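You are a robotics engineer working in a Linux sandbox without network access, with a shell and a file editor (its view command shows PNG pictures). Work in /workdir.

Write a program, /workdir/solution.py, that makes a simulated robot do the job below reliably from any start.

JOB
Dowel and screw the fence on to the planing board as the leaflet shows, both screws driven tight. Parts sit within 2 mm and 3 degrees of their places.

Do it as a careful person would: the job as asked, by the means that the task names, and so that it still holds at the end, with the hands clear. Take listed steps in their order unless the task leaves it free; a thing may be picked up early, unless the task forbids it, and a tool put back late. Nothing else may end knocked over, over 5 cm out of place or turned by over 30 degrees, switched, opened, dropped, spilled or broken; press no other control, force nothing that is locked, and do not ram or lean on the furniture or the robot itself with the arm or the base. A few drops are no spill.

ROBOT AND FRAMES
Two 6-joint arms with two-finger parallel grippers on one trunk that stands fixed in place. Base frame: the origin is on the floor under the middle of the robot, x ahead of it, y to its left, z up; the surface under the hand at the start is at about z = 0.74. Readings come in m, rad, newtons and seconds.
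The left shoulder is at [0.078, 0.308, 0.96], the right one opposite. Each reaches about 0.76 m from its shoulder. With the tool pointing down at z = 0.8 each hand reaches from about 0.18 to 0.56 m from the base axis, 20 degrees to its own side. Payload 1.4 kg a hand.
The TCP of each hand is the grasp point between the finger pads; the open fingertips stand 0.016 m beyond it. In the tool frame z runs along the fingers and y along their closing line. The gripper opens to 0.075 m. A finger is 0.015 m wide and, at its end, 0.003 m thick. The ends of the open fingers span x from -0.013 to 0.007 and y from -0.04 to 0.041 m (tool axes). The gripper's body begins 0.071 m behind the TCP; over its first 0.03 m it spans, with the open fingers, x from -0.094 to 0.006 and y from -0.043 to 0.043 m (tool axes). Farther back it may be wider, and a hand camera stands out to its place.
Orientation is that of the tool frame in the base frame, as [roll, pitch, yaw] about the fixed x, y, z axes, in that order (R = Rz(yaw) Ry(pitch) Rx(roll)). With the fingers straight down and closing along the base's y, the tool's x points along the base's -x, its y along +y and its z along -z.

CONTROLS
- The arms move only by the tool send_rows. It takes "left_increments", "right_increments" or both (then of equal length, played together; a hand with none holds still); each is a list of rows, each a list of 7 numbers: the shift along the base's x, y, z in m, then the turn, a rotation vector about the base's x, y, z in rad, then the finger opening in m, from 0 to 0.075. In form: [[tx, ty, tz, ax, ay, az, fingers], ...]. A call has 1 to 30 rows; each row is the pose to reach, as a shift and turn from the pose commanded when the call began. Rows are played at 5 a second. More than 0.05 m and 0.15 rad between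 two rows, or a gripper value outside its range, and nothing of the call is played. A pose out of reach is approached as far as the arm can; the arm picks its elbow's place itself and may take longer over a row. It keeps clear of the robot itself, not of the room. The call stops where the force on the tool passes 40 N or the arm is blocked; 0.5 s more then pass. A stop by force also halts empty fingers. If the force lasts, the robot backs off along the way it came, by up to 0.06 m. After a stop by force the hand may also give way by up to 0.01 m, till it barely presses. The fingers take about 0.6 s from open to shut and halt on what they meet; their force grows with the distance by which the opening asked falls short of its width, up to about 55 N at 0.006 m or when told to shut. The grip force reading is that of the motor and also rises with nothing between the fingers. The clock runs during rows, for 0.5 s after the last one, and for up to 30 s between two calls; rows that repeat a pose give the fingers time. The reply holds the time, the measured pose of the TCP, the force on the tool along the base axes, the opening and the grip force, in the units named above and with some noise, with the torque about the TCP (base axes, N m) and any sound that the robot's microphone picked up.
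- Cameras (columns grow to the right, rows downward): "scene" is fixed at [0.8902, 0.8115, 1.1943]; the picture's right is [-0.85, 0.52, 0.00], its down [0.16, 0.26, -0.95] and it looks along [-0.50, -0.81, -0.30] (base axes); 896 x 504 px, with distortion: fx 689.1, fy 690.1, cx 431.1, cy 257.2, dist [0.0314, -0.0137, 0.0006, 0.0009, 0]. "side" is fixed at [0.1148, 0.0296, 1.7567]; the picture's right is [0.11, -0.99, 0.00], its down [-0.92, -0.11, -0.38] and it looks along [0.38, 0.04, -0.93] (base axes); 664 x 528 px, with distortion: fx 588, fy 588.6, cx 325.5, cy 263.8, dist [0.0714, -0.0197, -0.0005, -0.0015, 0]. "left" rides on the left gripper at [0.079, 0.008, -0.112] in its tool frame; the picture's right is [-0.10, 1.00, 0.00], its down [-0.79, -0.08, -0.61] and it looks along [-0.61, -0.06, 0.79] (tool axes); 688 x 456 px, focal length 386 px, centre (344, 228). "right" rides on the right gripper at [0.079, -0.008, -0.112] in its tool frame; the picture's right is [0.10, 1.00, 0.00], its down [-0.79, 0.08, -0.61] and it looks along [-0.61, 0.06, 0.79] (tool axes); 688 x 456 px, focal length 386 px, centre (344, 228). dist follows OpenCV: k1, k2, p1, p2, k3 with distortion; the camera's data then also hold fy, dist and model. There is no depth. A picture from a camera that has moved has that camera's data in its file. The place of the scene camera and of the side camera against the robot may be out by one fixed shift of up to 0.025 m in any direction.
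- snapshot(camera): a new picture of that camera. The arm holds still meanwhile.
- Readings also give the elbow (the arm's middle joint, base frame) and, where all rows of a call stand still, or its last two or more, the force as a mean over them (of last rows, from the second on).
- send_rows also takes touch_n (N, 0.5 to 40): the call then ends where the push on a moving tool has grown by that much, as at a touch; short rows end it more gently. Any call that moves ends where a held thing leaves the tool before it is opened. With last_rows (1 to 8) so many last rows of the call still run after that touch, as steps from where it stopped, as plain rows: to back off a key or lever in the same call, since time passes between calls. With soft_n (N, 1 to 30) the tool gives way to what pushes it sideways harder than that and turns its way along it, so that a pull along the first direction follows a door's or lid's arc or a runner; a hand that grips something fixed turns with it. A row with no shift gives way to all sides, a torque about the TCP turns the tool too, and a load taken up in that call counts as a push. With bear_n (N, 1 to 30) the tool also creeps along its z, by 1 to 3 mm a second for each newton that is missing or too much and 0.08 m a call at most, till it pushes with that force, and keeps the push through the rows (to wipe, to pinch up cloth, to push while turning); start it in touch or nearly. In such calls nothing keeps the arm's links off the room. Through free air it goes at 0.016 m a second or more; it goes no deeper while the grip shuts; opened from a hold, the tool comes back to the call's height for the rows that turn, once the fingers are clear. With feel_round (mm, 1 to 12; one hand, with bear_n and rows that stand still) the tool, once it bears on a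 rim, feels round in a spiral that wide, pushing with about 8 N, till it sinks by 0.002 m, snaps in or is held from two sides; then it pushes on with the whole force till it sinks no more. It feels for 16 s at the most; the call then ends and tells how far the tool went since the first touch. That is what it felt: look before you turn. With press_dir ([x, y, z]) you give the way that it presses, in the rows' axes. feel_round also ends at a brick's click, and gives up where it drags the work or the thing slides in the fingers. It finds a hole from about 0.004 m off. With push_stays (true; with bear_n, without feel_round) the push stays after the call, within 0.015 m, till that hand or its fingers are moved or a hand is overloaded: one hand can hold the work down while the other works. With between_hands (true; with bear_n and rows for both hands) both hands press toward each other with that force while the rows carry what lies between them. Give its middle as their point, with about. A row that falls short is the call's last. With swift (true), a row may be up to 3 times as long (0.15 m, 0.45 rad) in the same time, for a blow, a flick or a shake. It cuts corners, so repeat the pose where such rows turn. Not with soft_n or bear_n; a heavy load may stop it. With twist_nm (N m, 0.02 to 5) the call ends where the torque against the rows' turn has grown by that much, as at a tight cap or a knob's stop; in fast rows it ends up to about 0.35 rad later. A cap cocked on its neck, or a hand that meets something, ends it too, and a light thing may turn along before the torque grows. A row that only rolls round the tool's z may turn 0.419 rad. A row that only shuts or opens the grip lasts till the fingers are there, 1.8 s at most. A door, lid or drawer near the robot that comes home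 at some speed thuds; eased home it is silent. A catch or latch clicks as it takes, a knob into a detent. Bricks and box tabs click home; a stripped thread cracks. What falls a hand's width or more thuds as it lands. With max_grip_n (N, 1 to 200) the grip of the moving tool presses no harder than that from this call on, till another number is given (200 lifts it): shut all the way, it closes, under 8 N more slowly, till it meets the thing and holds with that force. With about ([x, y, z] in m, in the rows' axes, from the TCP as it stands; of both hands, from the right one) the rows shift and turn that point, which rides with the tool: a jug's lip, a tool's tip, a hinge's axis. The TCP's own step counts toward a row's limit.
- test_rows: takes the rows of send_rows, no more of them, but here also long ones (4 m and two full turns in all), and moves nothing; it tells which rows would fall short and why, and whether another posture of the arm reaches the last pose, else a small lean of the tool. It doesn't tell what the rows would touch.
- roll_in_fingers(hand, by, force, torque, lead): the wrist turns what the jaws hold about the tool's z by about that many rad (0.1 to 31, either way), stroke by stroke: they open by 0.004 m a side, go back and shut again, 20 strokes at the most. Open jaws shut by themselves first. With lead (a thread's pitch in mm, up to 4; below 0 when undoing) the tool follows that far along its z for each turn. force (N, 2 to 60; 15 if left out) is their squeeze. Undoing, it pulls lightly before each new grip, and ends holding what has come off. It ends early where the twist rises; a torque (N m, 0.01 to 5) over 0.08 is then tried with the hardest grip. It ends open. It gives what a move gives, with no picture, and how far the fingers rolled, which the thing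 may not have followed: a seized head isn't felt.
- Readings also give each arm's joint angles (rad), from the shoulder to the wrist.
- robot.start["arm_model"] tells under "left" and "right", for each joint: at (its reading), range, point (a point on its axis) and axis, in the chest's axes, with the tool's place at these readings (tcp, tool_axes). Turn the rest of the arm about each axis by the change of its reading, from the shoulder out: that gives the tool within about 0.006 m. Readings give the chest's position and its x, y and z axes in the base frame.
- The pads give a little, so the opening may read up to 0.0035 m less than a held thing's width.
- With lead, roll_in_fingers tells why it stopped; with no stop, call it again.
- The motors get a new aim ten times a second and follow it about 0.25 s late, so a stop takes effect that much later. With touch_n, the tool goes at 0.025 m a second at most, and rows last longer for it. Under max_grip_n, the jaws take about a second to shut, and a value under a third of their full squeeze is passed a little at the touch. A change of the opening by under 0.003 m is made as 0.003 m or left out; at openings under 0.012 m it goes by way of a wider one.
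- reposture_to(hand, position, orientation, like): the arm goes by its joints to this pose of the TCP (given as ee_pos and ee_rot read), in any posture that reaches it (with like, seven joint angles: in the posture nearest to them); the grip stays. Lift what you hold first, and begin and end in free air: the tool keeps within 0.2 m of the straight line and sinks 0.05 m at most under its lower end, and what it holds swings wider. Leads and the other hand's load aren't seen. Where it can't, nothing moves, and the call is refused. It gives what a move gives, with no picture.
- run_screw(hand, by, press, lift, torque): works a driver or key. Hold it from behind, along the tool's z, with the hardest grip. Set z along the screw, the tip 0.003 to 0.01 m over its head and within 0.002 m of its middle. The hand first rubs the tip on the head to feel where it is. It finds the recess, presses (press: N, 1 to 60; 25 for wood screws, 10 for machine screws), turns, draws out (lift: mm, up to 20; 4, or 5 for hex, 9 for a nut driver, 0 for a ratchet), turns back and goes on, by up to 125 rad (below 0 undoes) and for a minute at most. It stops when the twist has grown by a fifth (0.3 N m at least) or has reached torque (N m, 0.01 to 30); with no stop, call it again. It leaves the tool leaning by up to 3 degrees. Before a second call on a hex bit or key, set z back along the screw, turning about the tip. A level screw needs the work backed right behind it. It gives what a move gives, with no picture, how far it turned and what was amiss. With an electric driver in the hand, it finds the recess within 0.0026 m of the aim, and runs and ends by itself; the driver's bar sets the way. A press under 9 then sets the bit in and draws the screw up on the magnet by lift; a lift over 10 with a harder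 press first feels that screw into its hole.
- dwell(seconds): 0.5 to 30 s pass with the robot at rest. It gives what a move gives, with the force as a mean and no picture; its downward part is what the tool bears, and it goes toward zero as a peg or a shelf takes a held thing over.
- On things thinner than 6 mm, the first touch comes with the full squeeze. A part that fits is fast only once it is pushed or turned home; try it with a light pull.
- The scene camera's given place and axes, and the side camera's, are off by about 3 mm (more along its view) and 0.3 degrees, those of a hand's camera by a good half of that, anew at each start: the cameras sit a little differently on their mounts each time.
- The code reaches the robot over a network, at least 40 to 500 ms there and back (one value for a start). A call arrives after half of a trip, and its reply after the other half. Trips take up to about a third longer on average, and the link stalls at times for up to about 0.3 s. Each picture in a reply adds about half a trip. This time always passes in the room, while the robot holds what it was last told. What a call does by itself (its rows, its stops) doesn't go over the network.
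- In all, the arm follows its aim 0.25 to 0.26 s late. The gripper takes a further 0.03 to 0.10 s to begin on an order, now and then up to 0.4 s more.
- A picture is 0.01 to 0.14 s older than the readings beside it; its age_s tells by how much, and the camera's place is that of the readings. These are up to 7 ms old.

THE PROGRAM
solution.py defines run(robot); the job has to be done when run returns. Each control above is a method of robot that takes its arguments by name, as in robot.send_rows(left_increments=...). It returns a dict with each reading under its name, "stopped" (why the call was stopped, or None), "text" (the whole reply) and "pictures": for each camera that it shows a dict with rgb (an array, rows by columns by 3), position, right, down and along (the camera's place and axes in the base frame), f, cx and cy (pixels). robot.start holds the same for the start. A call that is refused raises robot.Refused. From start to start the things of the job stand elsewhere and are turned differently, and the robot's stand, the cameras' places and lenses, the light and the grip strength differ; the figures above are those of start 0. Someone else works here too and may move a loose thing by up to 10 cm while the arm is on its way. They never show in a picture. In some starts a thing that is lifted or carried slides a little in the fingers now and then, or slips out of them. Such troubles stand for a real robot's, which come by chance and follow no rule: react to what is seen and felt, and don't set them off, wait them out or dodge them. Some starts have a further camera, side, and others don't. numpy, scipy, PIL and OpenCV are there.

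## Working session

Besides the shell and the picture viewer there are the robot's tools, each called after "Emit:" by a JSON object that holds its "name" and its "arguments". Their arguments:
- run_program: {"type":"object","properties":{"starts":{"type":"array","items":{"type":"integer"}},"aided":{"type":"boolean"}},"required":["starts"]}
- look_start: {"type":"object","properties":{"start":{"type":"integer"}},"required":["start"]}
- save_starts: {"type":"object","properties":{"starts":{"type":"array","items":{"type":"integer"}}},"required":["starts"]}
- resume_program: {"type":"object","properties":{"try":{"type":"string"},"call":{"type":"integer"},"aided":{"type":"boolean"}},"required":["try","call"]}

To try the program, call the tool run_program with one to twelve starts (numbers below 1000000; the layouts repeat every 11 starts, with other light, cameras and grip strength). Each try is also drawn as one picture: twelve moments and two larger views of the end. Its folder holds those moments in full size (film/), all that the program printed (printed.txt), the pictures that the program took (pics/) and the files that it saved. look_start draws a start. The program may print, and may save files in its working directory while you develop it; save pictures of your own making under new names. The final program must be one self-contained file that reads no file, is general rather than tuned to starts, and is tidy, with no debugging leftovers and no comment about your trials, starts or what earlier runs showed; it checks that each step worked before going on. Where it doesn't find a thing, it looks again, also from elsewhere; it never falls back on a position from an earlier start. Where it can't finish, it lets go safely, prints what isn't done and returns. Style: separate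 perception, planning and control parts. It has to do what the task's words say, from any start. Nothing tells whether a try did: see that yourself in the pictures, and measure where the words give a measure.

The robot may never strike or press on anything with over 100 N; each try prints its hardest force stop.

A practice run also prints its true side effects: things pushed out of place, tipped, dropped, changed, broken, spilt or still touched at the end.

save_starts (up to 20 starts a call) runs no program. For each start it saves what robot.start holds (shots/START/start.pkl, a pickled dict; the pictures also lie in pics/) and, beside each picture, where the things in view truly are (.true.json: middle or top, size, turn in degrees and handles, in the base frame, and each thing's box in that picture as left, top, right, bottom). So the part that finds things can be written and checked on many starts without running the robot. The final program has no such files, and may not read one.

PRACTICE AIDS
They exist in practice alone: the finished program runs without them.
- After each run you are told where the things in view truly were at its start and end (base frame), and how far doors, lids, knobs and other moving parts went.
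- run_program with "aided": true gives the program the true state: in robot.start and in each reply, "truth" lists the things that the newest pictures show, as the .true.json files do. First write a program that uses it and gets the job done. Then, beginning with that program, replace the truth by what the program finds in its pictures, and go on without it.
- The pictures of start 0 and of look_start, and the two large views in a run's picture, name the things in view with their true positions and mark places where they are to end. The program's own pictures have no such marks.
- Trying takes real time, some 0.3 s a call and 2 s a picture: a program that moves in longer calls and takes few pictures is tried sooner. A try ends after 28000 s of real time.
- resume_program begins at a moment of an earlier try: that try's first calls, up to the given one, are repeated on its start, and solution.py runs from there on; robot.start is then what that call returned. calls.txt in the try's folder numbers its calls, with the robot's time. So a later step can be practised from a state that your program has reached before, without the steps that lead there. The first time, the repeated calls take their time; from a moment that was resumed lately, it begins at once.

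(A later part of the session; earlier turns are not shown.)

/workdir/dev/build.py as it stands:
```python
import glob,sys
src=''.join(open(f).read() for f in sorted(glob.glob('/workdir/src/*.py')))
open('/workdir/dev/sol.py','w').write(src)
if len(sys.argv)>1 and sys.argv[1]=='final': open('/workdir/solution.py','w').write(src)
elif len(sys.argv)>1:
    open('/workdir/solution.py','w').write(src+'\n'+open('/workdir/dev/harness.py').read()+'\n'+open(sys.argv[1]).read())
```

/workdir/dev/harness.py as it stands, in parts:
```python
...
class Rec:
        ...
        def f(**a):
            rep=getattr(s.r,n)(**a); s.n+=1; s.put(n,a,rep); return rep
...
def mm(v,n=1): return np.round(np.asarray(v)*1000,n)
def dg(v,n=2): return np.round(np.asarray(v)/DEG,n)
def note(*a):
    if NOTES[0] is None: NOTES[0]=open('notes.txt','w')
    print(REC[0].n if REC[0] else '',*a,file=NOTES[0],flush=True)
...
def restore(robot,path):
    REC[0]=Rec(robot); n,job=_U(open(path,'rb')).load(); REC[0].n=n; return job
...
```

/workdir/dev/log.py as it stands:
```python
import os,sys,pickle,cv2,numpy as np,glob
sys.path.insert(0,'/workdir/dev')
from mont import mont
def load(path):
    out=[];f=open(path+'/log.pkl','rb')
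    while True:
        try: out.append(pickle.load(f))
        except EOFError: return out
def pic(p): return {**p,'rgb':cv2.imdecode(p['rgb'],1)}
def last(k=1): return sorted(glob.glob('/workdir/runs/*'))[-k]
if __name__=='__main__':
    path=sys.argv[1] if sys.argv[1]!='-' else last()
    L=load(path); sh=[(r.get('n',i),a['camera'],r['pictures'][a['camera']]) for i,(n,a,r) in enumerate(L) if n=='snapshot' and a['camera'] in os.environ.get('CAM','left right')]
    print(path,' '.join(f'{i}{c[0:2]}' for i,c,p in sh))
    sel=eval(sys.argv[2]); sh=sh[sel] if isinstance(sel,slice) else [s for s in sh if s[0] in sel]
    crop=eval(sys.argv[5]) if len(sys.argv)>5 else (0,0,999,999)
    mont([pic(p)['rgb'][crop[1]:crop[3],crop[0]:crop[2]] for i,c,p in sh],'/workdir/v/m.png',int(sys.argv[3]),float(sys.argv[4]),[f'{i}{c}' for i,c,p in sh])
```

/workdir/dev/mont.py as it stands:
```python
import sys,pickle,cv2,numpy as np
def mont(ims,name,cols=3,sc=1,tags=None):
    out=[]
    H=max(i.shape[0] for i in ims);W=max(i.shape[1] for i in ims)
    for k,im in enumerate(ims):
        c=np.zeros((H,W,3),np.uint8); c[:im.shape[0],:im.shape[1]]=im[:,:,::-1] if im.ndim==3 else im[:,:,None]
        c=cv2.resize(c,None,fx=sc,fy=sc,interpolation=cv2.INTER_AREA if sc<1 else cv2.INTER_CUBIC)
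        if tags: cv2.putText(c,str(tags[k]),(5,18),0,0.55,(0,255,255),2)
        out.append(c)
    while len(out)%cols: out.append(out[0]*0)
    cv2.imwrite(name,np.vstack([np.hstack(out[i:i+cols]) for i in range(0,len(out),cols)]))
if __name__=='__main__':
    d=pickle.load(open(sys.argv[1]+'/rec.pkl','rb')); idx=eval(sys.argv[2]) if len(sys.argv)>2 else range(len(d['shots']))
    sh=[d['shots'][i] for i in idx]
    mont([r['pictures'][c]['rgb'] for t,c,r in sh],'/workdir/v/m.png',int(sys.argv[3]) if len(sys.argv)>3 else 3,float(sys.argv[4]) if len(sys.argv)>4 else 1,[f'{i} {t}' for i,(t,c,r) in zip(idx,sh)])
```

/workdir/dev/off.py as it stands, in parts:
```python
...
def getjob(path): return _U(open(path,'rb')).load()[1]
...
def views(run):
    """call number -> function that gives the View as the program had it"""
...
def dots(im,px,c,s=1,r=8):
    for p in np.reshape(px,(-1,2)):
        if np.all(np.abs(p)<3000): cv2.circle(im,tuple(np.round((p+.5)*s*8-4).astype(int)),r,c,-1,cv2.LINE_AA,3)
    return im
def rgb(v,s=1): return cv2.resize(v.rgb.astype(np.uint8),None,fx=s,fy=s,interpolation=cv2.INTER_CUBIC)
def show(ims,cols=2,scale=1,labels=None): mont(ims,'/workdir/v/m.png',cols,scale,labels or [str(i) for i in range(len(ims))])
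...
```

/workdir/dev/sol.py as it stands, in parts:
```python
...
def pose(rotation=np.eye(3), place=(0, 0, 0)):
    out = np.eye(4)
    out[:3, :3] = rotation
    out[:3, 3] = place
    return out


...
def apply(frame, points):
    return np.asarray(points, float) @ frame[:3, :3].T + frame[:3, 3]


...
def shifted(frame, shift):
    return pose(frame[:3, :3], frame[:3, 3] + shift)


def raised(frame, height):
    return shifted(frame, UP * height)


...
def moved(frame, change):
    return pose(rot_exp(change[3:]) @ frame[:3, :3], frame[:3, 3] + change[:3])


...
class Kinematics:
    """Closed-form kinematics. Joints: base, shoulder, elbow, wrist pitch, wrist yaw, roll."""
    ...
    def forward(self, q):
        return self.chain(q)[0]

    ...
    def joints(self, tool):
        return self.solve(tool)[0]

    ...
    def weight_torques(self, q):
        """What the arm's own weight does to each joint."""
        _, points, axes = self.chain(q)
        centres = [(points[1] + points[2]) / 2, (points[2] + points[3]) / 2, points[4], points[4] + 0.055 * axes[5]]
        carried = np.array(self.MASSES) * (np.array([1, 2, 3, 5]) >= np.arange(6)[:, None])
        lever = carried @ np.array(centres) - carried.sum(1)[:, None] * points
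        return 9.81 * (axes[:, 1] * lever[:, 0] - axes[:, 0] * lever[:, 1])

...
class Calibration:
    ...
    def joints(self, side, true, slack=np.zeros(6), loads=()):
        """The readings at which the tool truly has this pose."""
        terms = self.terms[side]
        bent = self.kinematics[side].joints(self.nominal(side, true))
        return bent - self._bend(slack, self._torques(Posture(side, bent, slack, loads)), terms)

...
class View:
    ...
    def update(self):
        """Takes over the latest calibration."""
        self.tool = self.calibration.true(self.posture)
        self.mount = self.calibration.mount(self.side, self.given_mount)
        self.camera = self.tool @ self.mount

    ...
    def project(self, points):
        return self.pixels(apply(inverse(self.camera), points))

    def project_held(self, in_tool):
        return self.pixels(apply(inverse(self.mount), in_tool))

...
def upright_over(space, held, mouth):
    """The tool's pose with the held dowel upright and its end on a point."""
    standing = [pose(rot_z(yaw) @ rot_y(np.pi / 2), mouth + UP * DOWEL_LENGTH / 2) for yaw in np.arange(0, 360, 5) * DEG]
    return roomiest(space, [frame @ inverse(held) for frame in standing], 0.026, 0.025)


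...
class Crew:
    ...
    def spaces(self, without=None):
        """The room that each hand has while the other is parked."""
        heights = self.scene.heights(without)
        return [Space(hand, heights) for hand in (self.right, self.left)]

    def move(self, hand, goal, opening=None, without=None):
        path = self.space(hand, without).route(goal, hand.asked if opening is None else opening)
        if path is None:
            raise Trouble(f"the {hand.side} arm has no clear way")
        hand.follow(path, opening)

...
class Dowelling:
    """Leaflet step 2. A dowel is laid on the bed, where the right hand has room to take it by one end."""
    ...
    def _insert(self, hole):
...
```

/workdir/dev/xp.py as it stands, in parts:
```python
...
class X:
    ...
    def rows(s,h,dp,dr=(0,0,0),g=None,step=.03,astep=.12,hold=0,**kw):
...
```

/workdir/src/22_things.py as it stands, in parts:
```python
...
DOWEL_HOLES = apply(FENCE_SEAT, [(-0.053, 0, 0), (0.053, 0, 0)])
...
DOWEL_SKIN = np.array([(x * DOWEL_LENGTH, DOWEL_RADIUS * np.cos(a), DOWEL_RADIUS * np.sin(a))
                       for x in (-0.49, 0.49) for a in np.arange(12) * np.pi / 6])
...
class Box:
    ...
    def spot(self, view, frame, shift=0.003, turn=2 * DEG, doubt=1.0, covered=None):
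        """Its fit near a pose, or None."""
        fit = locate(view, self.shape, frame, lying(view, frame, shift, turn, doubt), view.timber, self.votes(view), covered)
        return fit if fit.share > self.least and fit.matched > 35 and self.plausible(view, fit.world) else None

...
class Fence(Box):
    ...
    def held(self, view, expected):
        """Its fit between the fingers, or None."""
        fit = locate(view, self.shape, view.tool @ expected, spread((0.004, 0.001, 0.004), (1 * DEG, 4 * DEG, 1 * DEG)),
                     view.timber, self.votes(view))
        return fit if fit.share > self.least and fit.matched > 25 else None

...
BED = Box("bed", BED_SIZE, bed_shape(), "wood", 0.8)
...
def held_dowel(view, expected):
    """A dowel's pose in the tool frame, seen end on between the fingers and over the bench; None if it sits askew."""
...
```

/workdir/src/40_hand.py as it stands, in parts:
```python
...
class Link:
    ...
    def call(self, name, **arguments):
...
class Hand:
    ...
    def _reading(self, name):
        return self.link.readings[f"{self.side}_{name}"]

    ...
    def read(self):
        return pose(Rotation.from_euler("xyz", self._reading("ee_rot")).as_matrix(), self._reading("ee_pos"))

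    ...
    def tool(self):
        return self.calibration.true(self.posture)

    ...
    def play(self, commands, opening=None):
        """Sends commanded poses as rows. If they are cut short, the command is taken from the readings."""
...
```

```bash
cd /workdir; cat > /tmp/a.py <<'E'
exec(open('/workdir/dev/off.py').read())
for n,a,r in load('runs/026_start0'):
    if 202<r['n']<224 and n!='snapshot': print(r['n'],r.get('right_ee_pos'),r.get('right_ee_rot'),r.get('right_ft_force'),r.get('right_grip_width'),len(a['right_increments']),mm(a['right_increments'][-1][:3]))
V=views('runs/026_start0'); ims=[]
for n in (155,158,166,180):
    v=V[n](); ims.append(rgb(v,5)[140*5:215*5,312*5:387*5])
show(ims,4,1)
E
python3 /tmp/a.py
```

```text
203 [0.5306, -0.2498, 0.7974] [-3.108, -0.557, -1.283] [4.4, 2.5, -1.5] 0.0065 1 [-0.1 -1.1 -6.3]
204 [0.5302, -0.2507, 0.7968] [-3.115, -0.559, -1.281] [-1.2, -0.7, 0.3] 0.0065 1 [ 0.2  0.5 -0.5]
205 [0.5294, -0.2504, 0.7896] [-3.122, -0.555, -1.273] [1.6, -1.8, 0.0] 0.0065 2 [ -4.7   3.1 -13.8]
206 [0.528, -0.248, 0.7814] [-3.123, -0.53, -1.278] [0.4, 1.6, 4.5] 0.0065 4 [ -9.4   4.6 -21.8]
207 [0.5267, -0.2469, 0.7794] [-3.123, -0.529, -1.278] [0.5, 0.9, 12.4] 0.0065 5 [-16.9   5.1 -33.9]
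208 [0.5262, -0.2459, 0.7775] [-3.122, -0.538, -1.276] [0.1, -0.3, 18.5] 0.0065 5 [-17.9   6.6 -25.4]
209 [0.5282, -0.2466, 0.7827] [-3.112, -0.55, -1.281] [-2.4, -2.1, -2.3] 0.0065 9 [ 48.  -14.7  80.9]
210 [0.5303, -0.2461, 0.7832] [-3.11, -0.555, -1.281] [-0.7, -0.5, 0.5] 0.0122 2 [0. 0. 0.]
211 [0.5307, -0.2459, 0.7827] [-3.108, -0.555, -1.283] [0.2, -1.2, -0.9] 0.0263 4 [0. 0. 0.]
212 [0.5309, -0.2471, 0.8149] [-3.11, -0.557, -1.285] [6.0, 3.4, -0.9] 0.0263 5 [ 1.2  0.2 35.6]
214 [0.5373, -0.2619, 0.8208] [-3.128, 0.087, -3.101] [5.7, -0.1, -0.1] 0.0 19 [  6.  -15.3   1.9]
216 [0.5369, -0.2561, 0.8089] [-3.136, 0.09, -3.11] [1.2, -0.3, 0.7] 0.0 3 [ -1.2   6.7 -13.4]
217 [0.5358, -0.2527, 0.8071] [-3.136, 0.089, -3.108] [5.4, -0.2, 1.3] 0.0 1 [-1.1  2.9 -1.9]
218 [0.535, -0.2528, 0.8035] [-3.127, 0.087, -3.101] [-6.3, -0.7, 5.8] 0.0 3 [ -4.1   2.  -21.5]
219 [0.5352, -0.2529, 0.8005] [-3.126, 0.087, -3.101] [-0.6, 0.2, 12.2] 0.0 4 [ -9.6  -1.9 -23.9]
220 [0.5339, -0.253, 0.7958] [-3.126, 0.084, -3.098] [0.2, -0.2, 20.5] 0.0 4 [-12.1  -1.2 -26.6]
221 [0.5352, -0.2539, 0.7923] [-3.117, 0.089, -3.093] [-1.9, -1.0, 25.8] 0.0 4 [-12.1  -1.2 -23.4]
222 [0.5371, -0.2586, 0.7755] [-3.094, 0.089, -3.089] [-1.6, 0.3, 27.4] 0.0 3 [ -8.6  -0.9 -17.9]
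223 [0.5345, -0.261, 0.782] [-3.082, 0.082, -3.089] [1.0, 0.5, 1.3] 0.0 4 [ -9.4  -1.7 -21.6]
```

View /workdir/v/m.png

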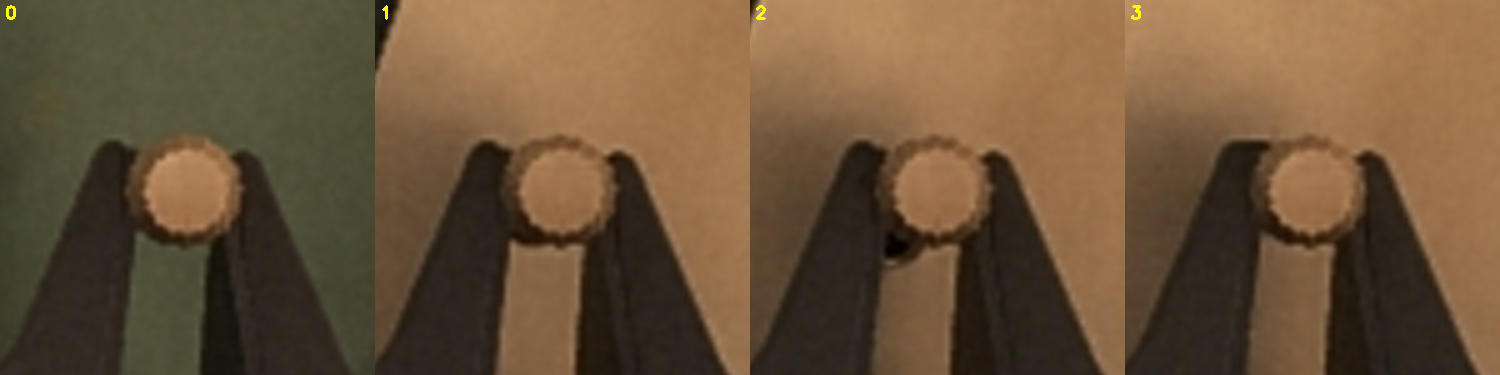

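```bash
cd /workdir; cat >> dev/harness.py <<'E'
def trace(cls,names,what,cam='scene'):
    for nm in names:
        def wrap_(f,nm=nm):
            def g(self,*a,**k):
                r=f(self,*a,**k); T=self.link.call('snapshot',camera=cam)['truth']
                note(nm,self.push and self.push[0][0][2],mm(self.tool[:3,3]),self._reading('ft_force'),mm(self.opening),'|'.join(f"{t.get('pivot',t['centre'])} y{t.get('yaw')} t{t.get('tilt')}" for t in T if what(t))); return r
            return g
        setattr(cls,nm,wrap_(getattr(cls,nm)))
E
cat > dev/e11.py <<'E'
@guarded
def run(robot):
    job=restore(robot,'/workdir/runs/026_start0/upright.pkl'); crew=job.crew; scene=crew.scene; hand=crew.right
    trace(Hand,['press','rock','ease','lift','grip'],lambda t:'bed' in t['name'] or ('dowel' in t['name'] and t['centre'][0]>.5))
    Dowelling(crew)._insert(1)
E
python3 dev/build.py dev/e11.py
```

```text
(no output)
```

Emit:
{"name": "resume_program", "arguments": {"try": "026_start0", "call": 153, "aided": true}}

```text
start 0: the program ran to its end; ended at 350 s after 72 calls; force stops 0; side effects: none; picture: runs/027_start0/film.png
truly, at the start (base frame, m): rebated birch bed middle [0.449, -0.182, 0.752], turned 95.0 degrees; walnut fence middle [0.638, 0.02, 0.751], turned -179.0 degrees; wooden dowel middle [0.609, -0.084, 0.744], turned 139.0 degrees; wooden dowel middle [0.605, 0.083, 0.744], turned 42.0 degrees; wood screw middle [0.443, 0.083, 0.763], turned 11.0 degrees; wood screw middle [0.473, 0.088, 0.763], turned 11.0 degrees; walnut peg middle [0.405, 0.321, 0.765], turned 90.0 degrees; walnut peg middle [0.405, 0.289, 0.765], turned 90.0 degrees; walnut peg middle [0.405, 0.257, 0.765], turned 90.0 degrees; peg block middle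 [0.405, 0.273, 0.751], turned -90.0 degrees; electric cross screwdriver middle [0.567, -0.371, 0.899], turned 0.0 degrees; walnut peg middle [0.405, 0.225, 0.765], turned 90.0 degrees; way bar (green end pushed in: it drives in; red: o middle [0.567, -0.376, 0.848], slid to 0.005 (shut -0.005, open 0.005); electric cross screwdriver shaft middle [0.567, -0.37, 0.795], turned to 0.0 degrees (shut 0.0, open 360.0); cross screwdriver middle [0.651, -0.37, 0.841], turned 0.0 degrees; tool block middle [0.61, -0.37, 0.775], turned 0.0 degrees
truly, at the end (base frame, m): rebated birch bed middle [0.449, -0.181, 0.752], turned 96.0 degrees; walnut fence middle [0.638, 0.02, 0.751], turned -179.0 degrees; wooden dowel middle [0.534, -0.258, 0.773], turned 93.0 degrees; wooden dowel middle [0.429, -0.269, 0.763], turned 88.0 degrees; wood screw middle [0.443, 0.083, 0.763], turned 11.0 degrees; wood screw middle [0.473, 0.088, 0.763], turned 11.0 degrees; electric cross screwdriver shaft middle [0.567, -0.37, 0.795], turned to 0.0 degrees (shut 0.0, open 360.0); way bar (green end pushed in: it drives in; red: o middle [0.567, -0.376, 0.848], slid to 0.005 (shut -0.005, open 0.005); tool block middle [0.61, -0.37, 0.775], turned 0.0 degrees; electric cross screwdriver middle [0.567, -0.371, 0.899], turned 0.0 degrees; cross screwdriver middle [0.651, -0.37, 0.841], turned 0.0 degrees; walnut peg middle [0.405, 0.321, 0.765], turned 90.0 degrees; walnut peg middle [0.405, 0.289, 0.765], turned 90.0 degrees; walnut peg middle [0.405, 0.257, 0.765], turned 90.0 degrees; peg block middle [0.405, 0.273, 0.751], turned -90.0 degrees; walnut peg middle [0.405, 0.225, 0.765], turned 90.0 degrees
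truly, parts that move: way bar (green end pushed in: it drives in; red: o slides from -5 (shut) to 5 (open) mm: 5 at the start, 5 to 5 on the way, 5 at the end; electric cross screwdriver shaft turns from 0 (shut) to 360 (open) degrees: 0 at the start, 0 to 0 on the way, 0 at the end
```

```bash
cd /workdir; cat runs/027_start0/notes.txt; CAM=scene python3 dev/log.py - "slice(-12,None)" 4 1.6 "(230,220,470,400)"
```

```text
155 held 7.4 [0.5 0.6] 0.169
159 bed 113 117 [-0.3 -0.3  0.8] [ 0.22 -0.07  0.13]
164 press 7.0 [ 526.6 -235.9  793.9] [0.5, 0.3, 8.9] 6.5 [0.449, -0.184, 0.752] y95.0 t180|[0.531, -0.25, 0.779] y93.0 t1
164 surface 3.8
166 lift [] [ 525.3 -236.6  800. ] [-0.7, 1.0, -0.9] 6.5 [0.449, -0.184, 0.752] y95.0 t180|[0.529, -0.251, 0.785] y93.0 t2
169 bed 112 120 [0.5 0.  1.1] [ 0.27 -0.14 -0.11]
175 press 2.0 [ 527.8 -247.   794. ] [-1.6, -1.9, 3.0] 6.5 [0.449, -0.184, 0.752] y95.0 t180|[0.531, -0.261, 0.779] y93.0 t1
177 press 6.0 [ 526.9 -248.1  793.6] [-2.5, -0.7, 8.0] 6.5 [0.449, -0.184, 0.752] y95.0 t180|[0.531, -0.261, 0.779] y93.0 t1
179 press 12.0 [ 527.5 -246.3  794. ] [0.0, 0.1, 13.4] 6.5 [0.449, -0.184, 0.752] y95.0 t180|[0.531, -0.261, 0.779] y93.0 t1
179 peck 0 [0.3 0.6 0.3]
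181 lift [] [ 525.2 -246.6  797.6] [-0.3, -0.1, -0.3] 6.5 [0.449, -0.184, 0.752] y95.0 t180|[0.529, -0.261, 0.783] y93.0 t2
184 bed 111 117 [0.6 0.  0.9] [ 0.33 -0.32  0.01]
195 press 2.0 [ 526.7 -246.8  794.2] [-1.0, -1.2, 1.4] 6.5 [0.449, -0.184, 0.752] y95.0 t180|[0.53, -0.26, 0.779] y93.0 t1
197 press 6.0 [ 527.  -246.   794.2] [1.1, 0.9, 5.8] 6.5 [0.449, -0.184, 0.752] y95.0 t180|[0.53, -0.26, 0.779] y93.0 t1
199 press 12.0 [ 527.3 -245.8  794.2] [0.3, 0.0, 13.2] 6.5 [0.449, -0.184, 0.752] y95.0 t180|[0.53, -0.26, 0.779] y93.0 t1
199 peck 1 [0.2 0.2 0.2]
201 lift [] [ 526.2 -245.9  800.6] [-1.7, -1.1, 0.2] 6.5 [0.449, -0.184, 0.752] y95.0 t180|[0.53, -0.26, 0.786] y92.0 t1
212 press 2.0 [ 530.1 -246.8  791.8] [-4.2, -2.6, 1.2] 6.5 [0.449, -0.183, 0.752] y95.0 t180|[0.534, -0.261, 0.776] y93.0 t0
214 press 6.0 [ 530.6 -246.6  791.5] [-0.4, -0.6, 5.6] 6.5 [0.449, -0.183, 0.752] y95.0 t180|[0.534, -0.261, 0.775] y93.0 t0
216 press 12.0 [ 531.1 -246.   788.1] [0.1, 0.3, 11.0] 6.5 [0.449, -0.183, 0.752] y95.0 t180|[0.534, -0.261, 0.772] y93.0 t0
218 press 18.0 [ 531.3 -244.8  784.2] [-1.3, -0.8, 16.7] 6.5 [0.449, -0.183, 0.752] y95.0 t180|[0.534, -0.26, 0.773] y93.0 t0
218 peck 2 [ 2.7  3.   6.4 10.5]
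220 ease [] [ 531.1 -245.9  784.3] [0.2, 2.9, 1.1] 6.5 [0.449, -0.182, 0.752] y96.0 t180|[0.535, -0.259, 0.774] y93.0 t0
223 grip [] [ 531.5 -245.1  784.4] [0.2, -0.1, -0.1] 26.3 [0.449, -0.181, 0.752] y96.0 t180|[0.534, -0.258, 0.773] y93.0 t0
225 lift [] [ 529.4 -244.5  814.2] [0.4, 0.7, -0.8] 26.3 [0.449, -0.181, 0.752] y96.0 t180|[0.534, -0.258, 0.773] y93.0 t0
/workdir/runs/027_start0 164sc 166sc 175sc 177sc 179sc 181sc 195sc 197sc 199sc 201sc 212sc 214sc 216sc 218sc 220sc 223sc 225sc
```

```bash
cd /workdir; cat > /tmp/a.py <<'E'
exec(open('/workdir/dev/off.py').read())
V=views('runs/027_start0'); job=getjob('runs/026_start0/upright.pkl'); S=job.crew.scene
v=V[155](); held=held_dowel(v,v.held); tip=apply(held,(.015,0,0)); ims=[]
for n in (159,169,184):
    v=V[n](); f=BED.spot(v,S[BED]); hole=apply(f.world,DOWEL_HOLES[1]); print(n,'tcp',mm(v.tool[:3,3]),'tip',mm(apply(v.tool,tip)),'hole',mm(hole),'axis',dg(v.tool[:3,:3]@held[:3,0])[:2], 'bedz',dg(f.world[:2,2]))
    im=rgb(v,5); dots(im,v.project(apply(f.world,BED.shape.points)),(255,0,0),5); dots(im,v.project_held(apply(held,DOWEL_SKIN[12:])),(0,0,255),5); ims.append(im[140*5:235*5,312*5:412*5])
show(ims,3,1); print(mm(job.crew.calibration.terms['right'][11:14]),dg(job.crew.calibration.terms['right'][14:]),job.crew.calibration.fingertips.keys())
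E
python3 /tmp/a.py
```

```text
  note held 7.4 [0.5 0.6] 0.169
159 tcp [ 528.4 -248.9  802.8] tip [ 531.2 -258.5  777.3] hole [ 532.  -257.7  764.6] axis [-0.07 -0.26] bedz [-0.07 -0.22]
169 tcp [ 528.5 -248.5  803.6] tip [ 531.2 -257.9  778. ] hole [ 532.3 -257.9  764.9] axis [-0.23  0.22] bedz [-0.14 -0.27]
184 tcp [ 529.6 -248.7  803.3] tip [ 532.5 -258.1  777.7] hole [ 532.9 -257.9  765. ] axis [0.37 0.31] bedz [-0.31 -0.32]
[-0.1  1.6  2.1] [-0.07 -0.04  0.04] dict_keys(['left', 'right'])
```

View /workdir/v/m.png

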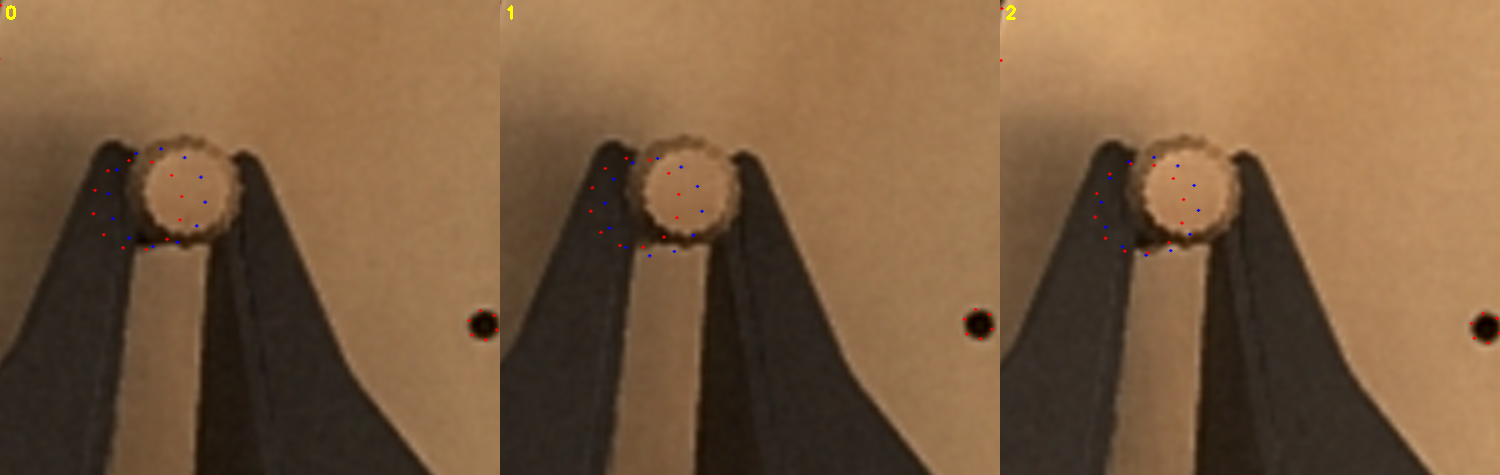

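```bash
cd /workdir; cat > dev/fr.py <<'E'
exec(open('/workdir/dev/off.py').read())
def rd(R,s): return pose(Rotation.from_euler('xyz',R[s+'_ee_rot']).as_matrix(),R[s+'_ee_pos'])
def moves(run,state=None):
    L=load(run); out=[]
    if state: c=getjob(state).crew; H={h.side:h for h in (c.left,c.right)}; kin={s:H[s].arm for s in H}; cmd={s:H[s].command for s in H}; R=dict(c.link.readings)
    else: R=dict(L[0][2]); kin={s:Kinematics(R['arm_model'][s],R['chest position']) for s in ('left','right')}; cmd={s:rd(R,s) for s in kin}
    for n,a,r in L[1:]:
        if n!='send_rows': continue
        s='left' if 'left_increments' in a else 'right'; rows=np.array(a[s+'_increments']); k=kin[s]
        q0=k.joints(rd(R,s)); c0=k.joints(cmd[s]); C=np.array([k.joints(moved(cmd[s],x[:6])) for x in rows]); cmd[s]=moved(cmd[s],rows[-1,:6]); R.update(r)
        if r['stopped']: cmd[s]=rd(R,s); continue
        out.append(dict(n=r.get('n'),s=s,q0=q0,c0=c0,C=C,q=k.joints(rd(R,s)),F=np.array(R[s+'_ft_force']),tau=k.weight_torques(q0)))
    return out
E
cat > /tmp/a.py <<'E'
exec(open('/workdir/dev/fr.py').read())
M=moves('runs/027_start0','runs/026_start0/upright.pkl')
for m in M[:36]: print(m['n'],len(m['C']),'dc',dg(m['C'][-1]-m['c0']),'dq',dg(m['q']-m['q0']),'lead',dg(m['C'][-1]-m['q']))
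E
python3 /tmp/a.py | tr -s ' '
```

```text
154 24 dc [ -6.58 49.27 -102.59 110.86 -13.02 -101.26] dq [ -6.64 49.06 -103.19 110.81 -13.22 -100.97] lead [-0.06 0.04 0.39 -0.09 0.27 -0.35]
156 4 dc [ 0.12 -15.95 30.64 -14.38 0.01 0.1 ] dq [ 0.05 -15.21 30.88 -14.71 -0.04 -0.12] lead [ 0.01 -0.7 0.14 0.24 0.31 -0.13]
157 2 dc [ 0.06 1.22 0.43 -1.81 0. 0.01] dq [ 0.07 0.22 0. -1.09 0.16 0.04] lead [-0.01 0.29 0.58 -0.49 0.15 -0.16]
158 1 dc [ 0.05 0.22 0.43 -0.36 0.11 -0.09] dq [-0.06 0.53 0.42 -0.38 -0.07 0.06] lead [ 0.1 -0.02 0.59 -0.47 0.34 -0.31]
160 2 dc [ 1.2 1.4 -1.51 0.72 0.22 1.48] dq [ 1.17 1.19 -0.96 0.16 0.3 1.06] lead [0.13 0.19 0.04 0.09 0.26 0.11]
161 1 dc [ 0.2 -0.02 -0.29 0.39 0.11 0.3 ] dq [ 0.26 0.23 -0.7 0.84 0.03 0.42] lead [ 0.07 -0.06 0.45 -0.36 0.34 0. ]
162 3 dc [ 0.18 1.57 0.56 -1.15 1.88 0.22] dq [ 0.16 0.45 0.29 -0.59 0.13 0.12] lead [ 0.09 1.06 0.72 -0.92 2.09 0.09]
163 4 dc [ 0. 1.6 0.88 -0.67 4.05 0.03] dq [ 0.14 0.1 0.01 -0.01 0.29 0.42] lead [-0.06 2.56 1.59 -1.58 5.84 -0.3 ]
165 6 dc [ 0.05 -4. -2.14 3.53 -6.39 0.29] dq [-0.08 -0.66 -0.52 1.79 -0.63 0.1 ] lead [ 0.07 -0.78 -0.03 0.16 0.08 -0.11]
167 2 dc [-1.7 -0.94 2.15 -2.43 0.2 -2.09] dq [-1.39 -0.91 1.71 -1.85 -0.08 -1.69] lead [-0.24 -0.82 0.42 -0.42 0.36 -0.52]
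168 1 dc [-0.35 -0.61 0.31 -0.46 0.27 -0.62] dq [-0.48 -0.81 0.49 -0.54 0.47 -1.01] lead [-0.11 -0.62 0.24 -0.33 0.15 -0.13]
170 1 dc [-0.27 0.65 0.23 -1.18 0.02 -0.35] dq [-0.32 -0.04 0.34 -1.33 -0.01 -0.38] lead [-0.05 0.07 0.13 -0.18 0.18 -0.09]
171 1 dc [ 0.38 0.51 -0.14 0.2 -0.06 0.39] dq [ 0.22 0.15 -0.06 -0.02 0. 0.13] lead [0.11 0.44 0.05 0.04 0.12 0.17]
172 1 dc [ 0.26 0.4 -0.09 0.22 -0.06 0.39] dq [ 0.1 0.56 -0.2 0.39 0.05 0.14] lead [ 0.28 0.28 0.16 -0.13 0.01 0.42]
173 1 dc [ 0.21 -0.02 0.06 0.08 -0.1 0.39] dq [ 0.24 -0.04 0.14 -0.08 -0. 0.22] lead [ 0.25 0.3 0.07 0.03 -0.09 0.59]
174 3 dc [ 0.3 1.11 0.47 -0.53 1.88 0.32] dq [ 0.22 0.72 -0.42 0.52 0.5 0.97] lead [ 0.33 0.69 0.97 -1.02 1.29 -0.06]
176 3 dc [ 0. 1.31 0.72 -0.21 3.25 0.02] dq [ 0.03 -0.13 0.81 -0.91 -0.25 -0.1 ] lead [ 0.3 2.14 0.87 -0.32 4.79 0.06]
178 5 dc [ 0. 1.96 1.08 -0.63 4.8 -0.07] dq [ 0.21 0.14 -0.04 0.01 0.12 0.14] lead [ 0.09 3.96 2. -0.97 9.46 -0.14]
180 8 dc [ -0.1 -5.24 -2.61 2.58 -10.19 0.14] dq [-0.05 -0.7 -0.02 1.05 -0.89 0.02] lead [ 0.04 -0.58 -0.6 0.56 0.17 -0.03]
182 1 dc [-0.58 -0.14 0. -0.15 0.22 -0.77] dq [-0.34 -0.2 -0.13 -0.03 -0.02 -0.48] lead [-0.19 -0.52 -0.47 0.44 0.4 -0.32]
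183 1 dc [-0.25 -0.39 -0.35 0.32 0.3 -0.39] dq [-0.35 -0.42 -0.35 0.09 0.36 -0.31] lead [-0.09 -0.5 -0.47 0.67 0.35 -0.4 ]
185 1 dc [-0.16 0.67 0.28 -1.14 -0.01 -0.21] dq [-0.11 0.19 -0.01 -0.38 -0.01 -0.2 ] lead [-0.14 -0.02 -0.18 -0.08 0.35 -0.41]
186 1 dc [ 0.24 0.28 0.13 -0.46 0.03 -0.02] dq [ 0.13 0.2 -0.14 0.02 0. 0.16] lead [-0.03 0.06 0.1 -0.57 0.38 -0.58]
187 1 dc [ 0.17 0.13 0.24 -0.47 0.03 -0.02] dq [ 0.2 0.05 0.47 -1.07 0.14 -0.36] lead [-0.06 0.14 -0.13 0.03 0.27 -0.24]
188 1 dc [ 0.06 0.09 -0.11 0.32 -0.07 0.13] dq [-0.11 -0.06 0.02 -0.09 -0.01 -0.07] lead [ 0.11 0.29 -0.27 0.45 0.21 -0.03]
189 1 dc [ 0.12 0.13 -0.13 0.39 -0.07 0.19] dq [ 0.09 0.34 -0.32 0.54 -0.02 0.23] lead [ 0.14 0.08 -0.08 0.3 0.16 -0.08]
190 1 dc [ 0.07 -0.12 0.11 0.14 -0.05 0.19] dq [ 0.08 -0.07 0.06 -0.02 -0. -0.05] lead [ 0.13 0.03 -0.03 0.46 0.11 0.16]
191 1 dc [ 0.02 -0.07 0.07 0.15 -0.05 0.19] dq [-0.01 -0.01 0.06 -0.06 -0. -0.01] lead [ 0.16 -0.04 -0.03 0.67 0.06 0.36]
192 1 dc [ 0.02 -0.07 0.02 0.16 -0.05 0.19] dq [0.05 0.03 0.12 0.15 0.02 0.11] lead [ 0.12 -0.13 -0.13 0.68 -0.01 0.44]
193 1 dc [-0.02 -0.09 -0.08 0.09 -0.07 0.19] dq [-0.04 -0.05 -0.04 0.37 0.01 0.37] lead [ 0.14 -0.17 -0.17 0.4 -0.09 0.26]
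194 3 dc [ 0.26 1.11 0.47 -0.66 1.88 0.32] dq [ 0.25 0.32 0.1 -0.12 0.7 0.48] lead [ 0.16 0.62 0.2 -0.14 1.09 0.1 ]
196 3 dc [ 0.04 1.31 0.73 -0.34 3.25 0.03] dq [ 0.05 0.08 -0.04 -0.04 0.29 0.05] lead [ 0.14 1.85 0.97 -0.45 4.05 0.07]
198 5 dc [-0. 1.92 1.07 -0.39 4.8 0.03] dq [ 0.1 0.11 0.27 -0.43 -0.13 0.25] lead [ 0.04 3.66 1.77 -0.41 8.98 -0.15]
200 7 dc [-0.05 -4.94 -2.4 2.02 -9.7 0.14] dq [ 0. -0.59 -0.97 2.04 -0.88 0.38] lead [-0.01 -0.69 0.34 -0.43 0.16 -0.38]
202 2 dc [-0.54 1.09 -0.52 -0.95 -0.25 -0.98] dq [-0.32 0.24 -0.29 -1.02 -0.13 -0.84] lead [-0.23 0.15 0.11 -0.36 0.05 -0.52]
203 1 dc [-0.35 0.12 0.08 -0.43 0.04 -0.62] dq [-0.55 0.24 -0.11 -0.9 0.09 -0.97] lead [-0.03 0.03 0.3 0.12 0. -0.17]
```

```bash
cd /workdir; cat > dev/e11.py <<'E'
@guarded
def run(robot):
    job=restore(robot,'/workdir/runs/026_start0/upright.pkl'); crew=job.crew; scene=crew.scene; hand=crew.right
    goal = upright_over(crew.spaces()[0], hand.held, apply(scene[BED], DOWEL_HOLES[1])); crew.move(hand,raised(goal,.05))
    for k in range(3): hand.play([hand.command]*5)
    for rows in (6,1):
      for d in ((0,0,-1),(0,0,1),(-1,0,0),(1,0,0),(0,1,0),(0,-1,0)):
        for k in range(6 if rows>1 else 5):
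            hand.play([shifted(hand.command,np.array(d)*.003*(i+1)/rows) for i in range(rows)])
        hand.play([hand.command]*5)
E
python3 dev/build.py dev/e11.py
cat > /tmp/a.py <<'E'
exec(open('/workdir/dev/fr.py').read())
M=moves(last(),'runs/026_start0/upright.pkl'); k=getjob('runs/026_start0/upright.pkl').crew.right.arm
for m in M[:65]: print(m['n'],len(m['C']),'dc',dg(m['C'][-1]-m['c0'],1),'dp',mm(k.forward(m['q'])[:3,3]-k.forward(m['q0'])[:3,3]),'lead',dg(m['C'][-1]-m['q']))
E
```

```text
(no output)
```

Emit:
{"name": "resume_program", "arguments": {"try": "026_start0", "call": 153}}

```text
start 0: the program ran to its end; ended at 404 s after 82 calls; force stops 0; side effects: planing dowel1 is still touched; picture: runs/028_start0/film.png
truly, at the start (base frame, m): rebated birch bed middle [0.449, -0.182, 0.752], turned 95.0 degrees; walnut fence middle [0.638, 0.02, 0.751], turned -179.0 degrees; wooden dowel middle [0.609, -0.084, 0.744], turned 139.0 degrees; wooden dowel middle [0.605, 0.083, 0.744], turned 42.0 degrees; wood screw middle [0.443, 0.083, 0.763], turned 11.0 degrees; wood screw middle [0.473, 0.088, 0.763], turned 11.0 degrees; walnut peg middle [0.405, 0.321, 0.765], turned 90.0 degrees; walnut peg middle [0.405, 0.289, 0.765], turned 90.0 degrees; walnut peg middle [0.405, 0.257, 0.765], turned 90.0 degrees; peg block middle [0.405, 0.273, 0.751], turned -90.0 degrees; electric cross screwdriver middle [0.567, -0.371, 0.899], turned 0.0 degrees; walnut peg middle [0.405, 0.225, 0.765], turned 90.0 degrees; way bar (green end pushed in: it drives in; red: o middle [0.567, -0.376, 0.848], slid to 0.005 (shut -0.005, open 0.005); electric cross screwdriver shaft middle [0.567, -0.37, 0.795], turned to 0.0 degrees (shut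 0.0, open 360.0); cross screwdriver middle [0.651, -0.37, 0.841], turned 0.0 degrees; tool block middle [0.61, -0.37, 0.775], turned 0.0 degrees
truly, at the end (base frame, m): rebated birch bed middle [0.449, -0.184, 0.752], turned 95.0 degrees; walnut fence middle [0.638, 0.02, 0.751], turned -179.0 degrees; wooden dowel middle [0.531, -0.258, 0.821], turned 93.0 degrees; wooden dowel middle [0.429, -0.271, 0.763], turned 94.0 degrees; wood screw middle [0.443, 0.083, 0.763], turned 11.0 degrees; wood screw middle [0.473, 0.088, 0.763], turned 11.0 degrees; electric cross screwdriver shaft middle [0.567, -0.37, 0.795], turned to 0.0 degrees (shut 0.0, open 360.0); way bar (green end pushed in: it drives in; red: o middle [0.567, -0.376, 0.848], slid to 0.005 (shut -0.005, open 0.005); electric cross screwdriver middle [0.567, -0.371, 0.899], turned 0.0 degrees; tool block middle [0.61, -0.37, 0.775], turned 0.0 degrees; cross screwdriver middle [0.651, -0.37, 0.841], turned 0.0 degrees; walnut peg middle [0.405, 0.321, 0.765], turned 90.0 degrees; walnut peg middle [0.405, 0.289, 0.765], turned 90.0 degrees; walnut peg middle [0.405, 0.257, 0.765], turned 90.0 degrees; peg block middle [0.405, 0.273, 0.751], turned -90.0 degrees; walnut peg middle [0.405, 0.225, 0.765], turned 90.0 degrees
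truly, parts that move: way bar (green end pushed in: it drives in; red: o slides from -5 (shut) to 5 (open) mm: 5 at the start, 5 to 5 on the way, 5 at the end; electric cross screwdriver shaft turns from 0 (shut) to 360 (open) degrees: 0 at the start, 0 to 0 on the way, 0 at the end
```

```bash
cd /workdir; python3 /tmp/a.py | tr -s ' '
```

```text
154 24 dc [ -6.3 30.8 -73.4 100.4 -13. -100.9] dp [100.9 -94.9 31.2] lead [-0.05 0.2 0.53 -0.41 -0.14 -0.3 ]
155 5 dc [0. 0. 0. 0. 0. 0.] dp [-0.1 -0.5 -0.3] lead [ 0.01 0.25 0.36 -0.26 -0.14 -0.23]
156 5 dc [0. 0. 0. 0. 0. 0.] dp [ 0. 0. -0.1] lead [ 0.01 0.24 0.36 -0.24 -0.14 -0.23]
157 5 dc [0. 0. 0. 0. 0. 0.] dp [0. 0.1 0. ] lead [-0. 0.23 0.38 -0.26 -0.14 -0.25]
158 6 dc [ 0. 0.3 0.2 -0.5 0. 0. ] dp [-0.3 -0.9 -3.3] lead [ 0.09 0.25 0.27 -0.25 -0.15 -0.21]
159 6 dc [ 0. 0.3 0.2 -0.5 0. 0. ] dp [-1.1 -0.5 -4. ] lead [ 0.1 0.27 -0.01 -0.21 -0.17 -0.17]
160 6 dc [ 0. 0.3 0.2 -0.5 0. 0. ] dp [ 0.6 0.5 -1.6] lead [ 0.07 0.23 0.4 -0.6 -0.17 -0.21]
161 6 dc [ 0. 0.3 0.2 -0.5 0. 0. ] dp [ 0.5 0.7 -2.3] lead [ 0.01 0.3 0.44 -0.55 -0.16 -0.17]
162 6 dc [ 0. 0.3 0.2 -0.5 0. 0. ] dp [-0.4 -0.4 -4.4] lead [ 0.04 0.18 0.33 -0.43 -0.16 -0.21]
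163 6 dc [ 0. 0.3 0.2 -0.5 0. 0. ] dp [-0.1 -0.2 -2.1] lead [ 0.05 0.51 -0.07 -0.11 -0.15 -0.12]
164 5 dc [0. 0. 0. 0. 0. 0.] dp [-0. 0. -0.1] lead [ 0.05 0.5 -0.08 -0.1 -0.15 -0.12]
165 6 dc [ 0. -0.3 -0.2 0.5 0. 0. ] dp [-0.5 0.2 -0.1] lead [ 0.01 0.13 -0.14 0.14 -0.16 -0.21]
166 6 dc [ 0. -0.3 -0.2 0.5 0. 0. ] dp [0.8 0.3 2.1] lead [ 0.01 -0.16 0.18 0.11 -0.16 -0.2 ]
167 6 dc [ 0. -0.3 -0.2 0.5 0. 0. ] dp [-0.8 -0.5 0.2] lead [ 0.04 -0.46 0.07 0.21 -0.19 -0.15]
168 6 dc [ 0. -0.3 -0.2 0.5 0. 0. ] dp [0. 0.8 2.1] lead [-0.05 -0.63 0.17 0.19 -0.19 -0.13]
169 6 dc [ 0. -0.3 -0.2 0.5 0. 0. ] dp [-0.6 -0.7 3. ] lead [ 0.01 -0.5 -0.07 0.27 -0.2 -0.2 ]
170 6 dc [ 0. -0.3 -0.2 0.5 0. 0. ] dp [-0.8 -0.5 1.9] lead [ 0.02 -0.53 -0.31 0.35 -0.16 -0.1 ]
171 5 dc [0. 0. 0. 0. 0. 0.] dp [ 0.4 -0. 0.2] lead [ 0.03 -0.62 -0.1 0.23 -0.15 -0.18]
172 6 dc [ 0.1 -0.6 1.2 -0.5 0. 0.2] dp [-1.3 0.2 1.3] lead [ 0.09 -0.79 0.53 -0.12 -0.15 0.02]
173 6 dc [ 0.1 -0.6 1.1 -0.4 0. 0.2] dp [-4.1 -1.1 0.4] lead [ 0.16 -0.56 0.15 -0.14 -0.11 0.19]
174 6 dc [ 0.1 -0.6 1.1 -0.4 0. 0.2] dp [-3.9 0.4 -0.1] lead [ 0.07 -0.56 0.13 -0.33 -0.12 0.05]
175 6 dc [ 0.1 -0.6 1.1 -0.4 0. 0.2] dp [-2.6 0.1 0.2] lead [ 0.08 -0.63 0.3 -0.42 -0.13 0.06]
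176 6 dc [ 0.1 -0.6 1.1 -0.4 0. 0.2] dp [-2. -0.1 0.4] lead [ 0.13 -0.61 0.36 -0.26 -0.11 0.23]
177 6 dc [ 0.1 -0.6 1.1 -0.4 0. 0.2] dp [-2.6 0. -0.7] lead [ 0.16 -0.86 0.65 -0.42 -0.12 0.19]
178 5 dc [0. 0. 0. 0. 0. 0.] dp [-0.1 0. -0. ] lead [ 0.15 -0.84 0.61 -0.41 -0.12 0.19]
179 6 dc [-0.1 0.6 -1.1 0.4 -0. -0.2] dp [ 0.3 -0.2 0.1] lead [ 0.05 -0.3 -0.38 -0.03 -0.12 0.06]
180 6 dc [-0.1 0.6 -1.1 0.4 -0. -0.2] dp [6.1 1.7 4.6] lead [-0.01 0.27 -0.23 0.41 -0.13 -0.05]
181 6 dc [-0.1 0.6 -1.1 0.4 -0. -0.2] dp [ 2.2 0.1 -0.4] lead [-0.05 0.27 -0.32 0.35 -0.14 -0.17]
182 6 dc [-0.1 0.6 -1.1 0.4 -0. -0.2] dp [ 3.4 0.8 -0.1] lead [-0.13 0.13 -0.1 0.27 -0.14 -0.33]
183 6 dc [-0.1 0.6 -1.1 0.4 -0. -0.2] dp [2.1 0.6 0.5] lead [-0.24 0.36 -0.4 0.34 -0.14 -0.42]
184 6 dc [-0.1 0.6 -1.2 0.5 -0. -0.2] dp [ 3.2 -0.3 0.1] lead [-0.2 0.36 -0.38 0.35 -0.14 -0.37]
185 5 dc [0. 0. 0. 0. 0. 0.] dp [0. 0. 0.] lead [-0.2 0.36 -0.38 0.35 -0.14 -0.37]
186 6 dc [ 0.3 0.3 -0.6 0.5 0. 0.4] dp [1.2 2.3 0.7] lead [-0.06 0.35 -0.2 0.34 -0.13 0.02]
187 6 dc [ 0.3 0.3 -0.6 0.5 0. 0.4] dp [-0.1 1.7 -0.4] lead [ 0.09 0.33 -0.24 0.31 -0.14 0.19]
188 6 dc [ 0.3 0.3 -0.6 0.5 0. 0.4] dp [0.3 2.8 0.8] lead [ 0.13 0.36 -0.12 0.17 -0.14 0.24]
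189 6 dc [ 0.3 0.3 -0.6 0.5 0. 0.4] dp [-0.3 3.1 -1.1] lead [ 0.1 0.32 -0.3 0.38 -0.14 0.21]
190 6 dc [ 0.3 0.4 -0.7 0.5 0. 0.4] dp [0.9 2.6 0.2] lead [ 0.19 0.23 -0.09 0.38 -0.13 0.25]
191 6 dc [ 0.3 0.4 -0.7 0.5 0. 0.4] dp [-0.9 2.8 0.2] lead [ 0.17 0.47 -0.49 0.53 -0.12 0.22]
192 5 dc [0. 0. 0. 0. 0. 0.] dp [0. 0.1 0. ] lead [ 0.15 0.46 -0.47 0.51 -0.12 0.21]
193 6 dc [-0.3 -0.4 0.7 -0.5 -0. -0.4] dp [ 0.2 -1.2 -0.2] lead [-0.06 -0.07 0.41 -0.2 -0.04 -0.26]
194 6 dc [-0.3 -0.4 0.7 -0.5 -0. -0.4] dp [-1.1 -2. -1.4] lead [-0.22 -0.27 0.46 -0.41 -0.08 -0.39]
195 6 dc [-0.3 -0.3 0.6 -0.5 -0. -0.4] dp [-1.2 -3.5 -2.3] lead [-0.21 -0.52 0.37 -0.5 -0.12 -0.47]
196 6 dc [-0.3 -0.3 0.6 -0.5 -0. -0.4] dp [-0.5 -3.4 -1.4] lead [-0.19 -0.52 0.02 -0.19 -0.12 -0.28]
197 6 dc [-0.3 -0.3 0.6 -0.5 -0. -0.4] dp [ 0.4 -2.2 -0.1] lead [-0.26 -0.7 0.33 -0.38 -0.12 -0.37]
198 6 dc [-0.3 -0.3 0.6 -0.5 -0. -0.4] dp [-0. -2.7 0.3] lead [-0.3 -0.64 0.29 -0.35 -0.11 -0.38]
199 5 dc [0. 0. 0. 0. 0. 0.] dp [0. 0. 0.] lead [-0.3 -0.64 0.29 -0.35 -0.11 -0.38]
200 1 dc [ 0. 0.3 0.2 -0.5 0. 0. ] dp [ 0.4 -0.8 -1.1] lead [-0.2 -0.23 -0.01 -0.06 -0.08 -0.37]
201 1 dc [ 0. 0.3 0.2 -0.5 0. 0. ] dp [ 0.7 -0.6 -0.8] lead [-0.1 -0.04 0.17 -0.31 -0.07 -0.21]
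202 1 dc [ 0. 0.3 0.2 -0.5 0. 0. ] dp [ 0.6 1. -0.2] lead [-0.16 0.27 0.34 -0.51 -0.16 -0.28]
203 1 dc [ 0. 0.3 0.2 -0.5 0. 0. ] dp [ 0.2 -0.4 -3.3] lead [-0.11 0.3 0.2 -0.31 -0.16 -0.18]
204 1 dc [ 0. 0.3 0.2 -0.5 0. 0. ] dp [-0.4 -0.1 -2.9] lead [-0.12 0.45 -0.05 -0.14 -0.15 -0.25]
205 5 dc [0. 0. 0. 0. 0. 0.] dp [-0.2 0.1 -0.2] lead [-0.13 0.42 -0.05 -0.19 -0.16 -0.21]
206 1 dc [ 0. -0.3 -0.2 0.5 0. 0. ] dp [-0.3 -0.2 0.4] lead [-0.12 0.18 -0.24 0.18 -0.16 -0.23]
207 1 dc [ 0. -0.3 -0.2 0.5 0. 0. ] dp [-0.7 -0.1 0.2] lead [-0.17 -0.21 -0.26 0.24 -0.07 -0.3 ]
208 1 dc [ 0. -0.3 -0.2 0.5 0. 0. ] dp [-0.6 -0.2 1.4] lead [-0.15 -0.33 -0.39 0.32 -0.15 -0.19]
209 1 dc [ 0. -0.3 -0.2 0.5 0. 0. ] dp [-0.1 -0.1 2.4] lead [-0.15 -0.38 -0.43 0.35 -0.15 -0.12]
210 1 dc [ 0. -0.3 -0.2 0.5 0. 0. ] dp [-0. -0.2 3. ] lead [-0.12 -0.32 -0.55 0.49 -0.15 -0.15]
211 5 dc [0. 0. 0. 0. 0. 0.] dp [ 0.1 -0. -0. ] lead [-0.12 -0.34 -0.51 0.47 -0.15 -0.15]
212 1 dc [ 0.1 -0.6 1.2 -0.5 0. 0.2] dp [-1.3 0.1 1.4] lead [-0.06 -0.45 0.04 0.21 -0.13 -0. ]
213 1 dc [ 0.1 -0.6 1.1 -0.4 0. 0.2] dp [-2.4 -0.2 0.1] lead [-0.01 -0.73 0.55 -0.24 -0.1 0.07]
214 1 dc [ 0.1 -0.6 1.1 -0.4 0. 0.2] dp [-4.3 -1.2 -0.4] lead [ 0.07 -0.64 0.29 -0.33 -0.12 0.09]
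215 1 dc [ 0.1 -0.6 1.1 -0.4 0. 0.2] dp [-2.5 -0.2 -0.5] lead [ 0.12 -0.77 0.39 -0.28 -0.12 0.15]
216 1 dc [ 0.1 -0.6 1.1 -0.4 0. 0.2] dp [-2.9 -0.1 1.2] lead [ 0.14 -0.55 0.27 -0.24 -0.11 0.24]
217 5 dc [0. 0. 0. 0. 0. 0.] dp [-0.1 0. -0.1] lead [ 0.13 -0.65 0.43 -0.43 -0.12 0.16]
218 1 dc [-0.1 0.6 -1.1 0.4 -0. -0.2] dp [3.3 0.8 2.2] lead [ 0.04 -0.12 -0. 0.04 -0.07 0.04]
```

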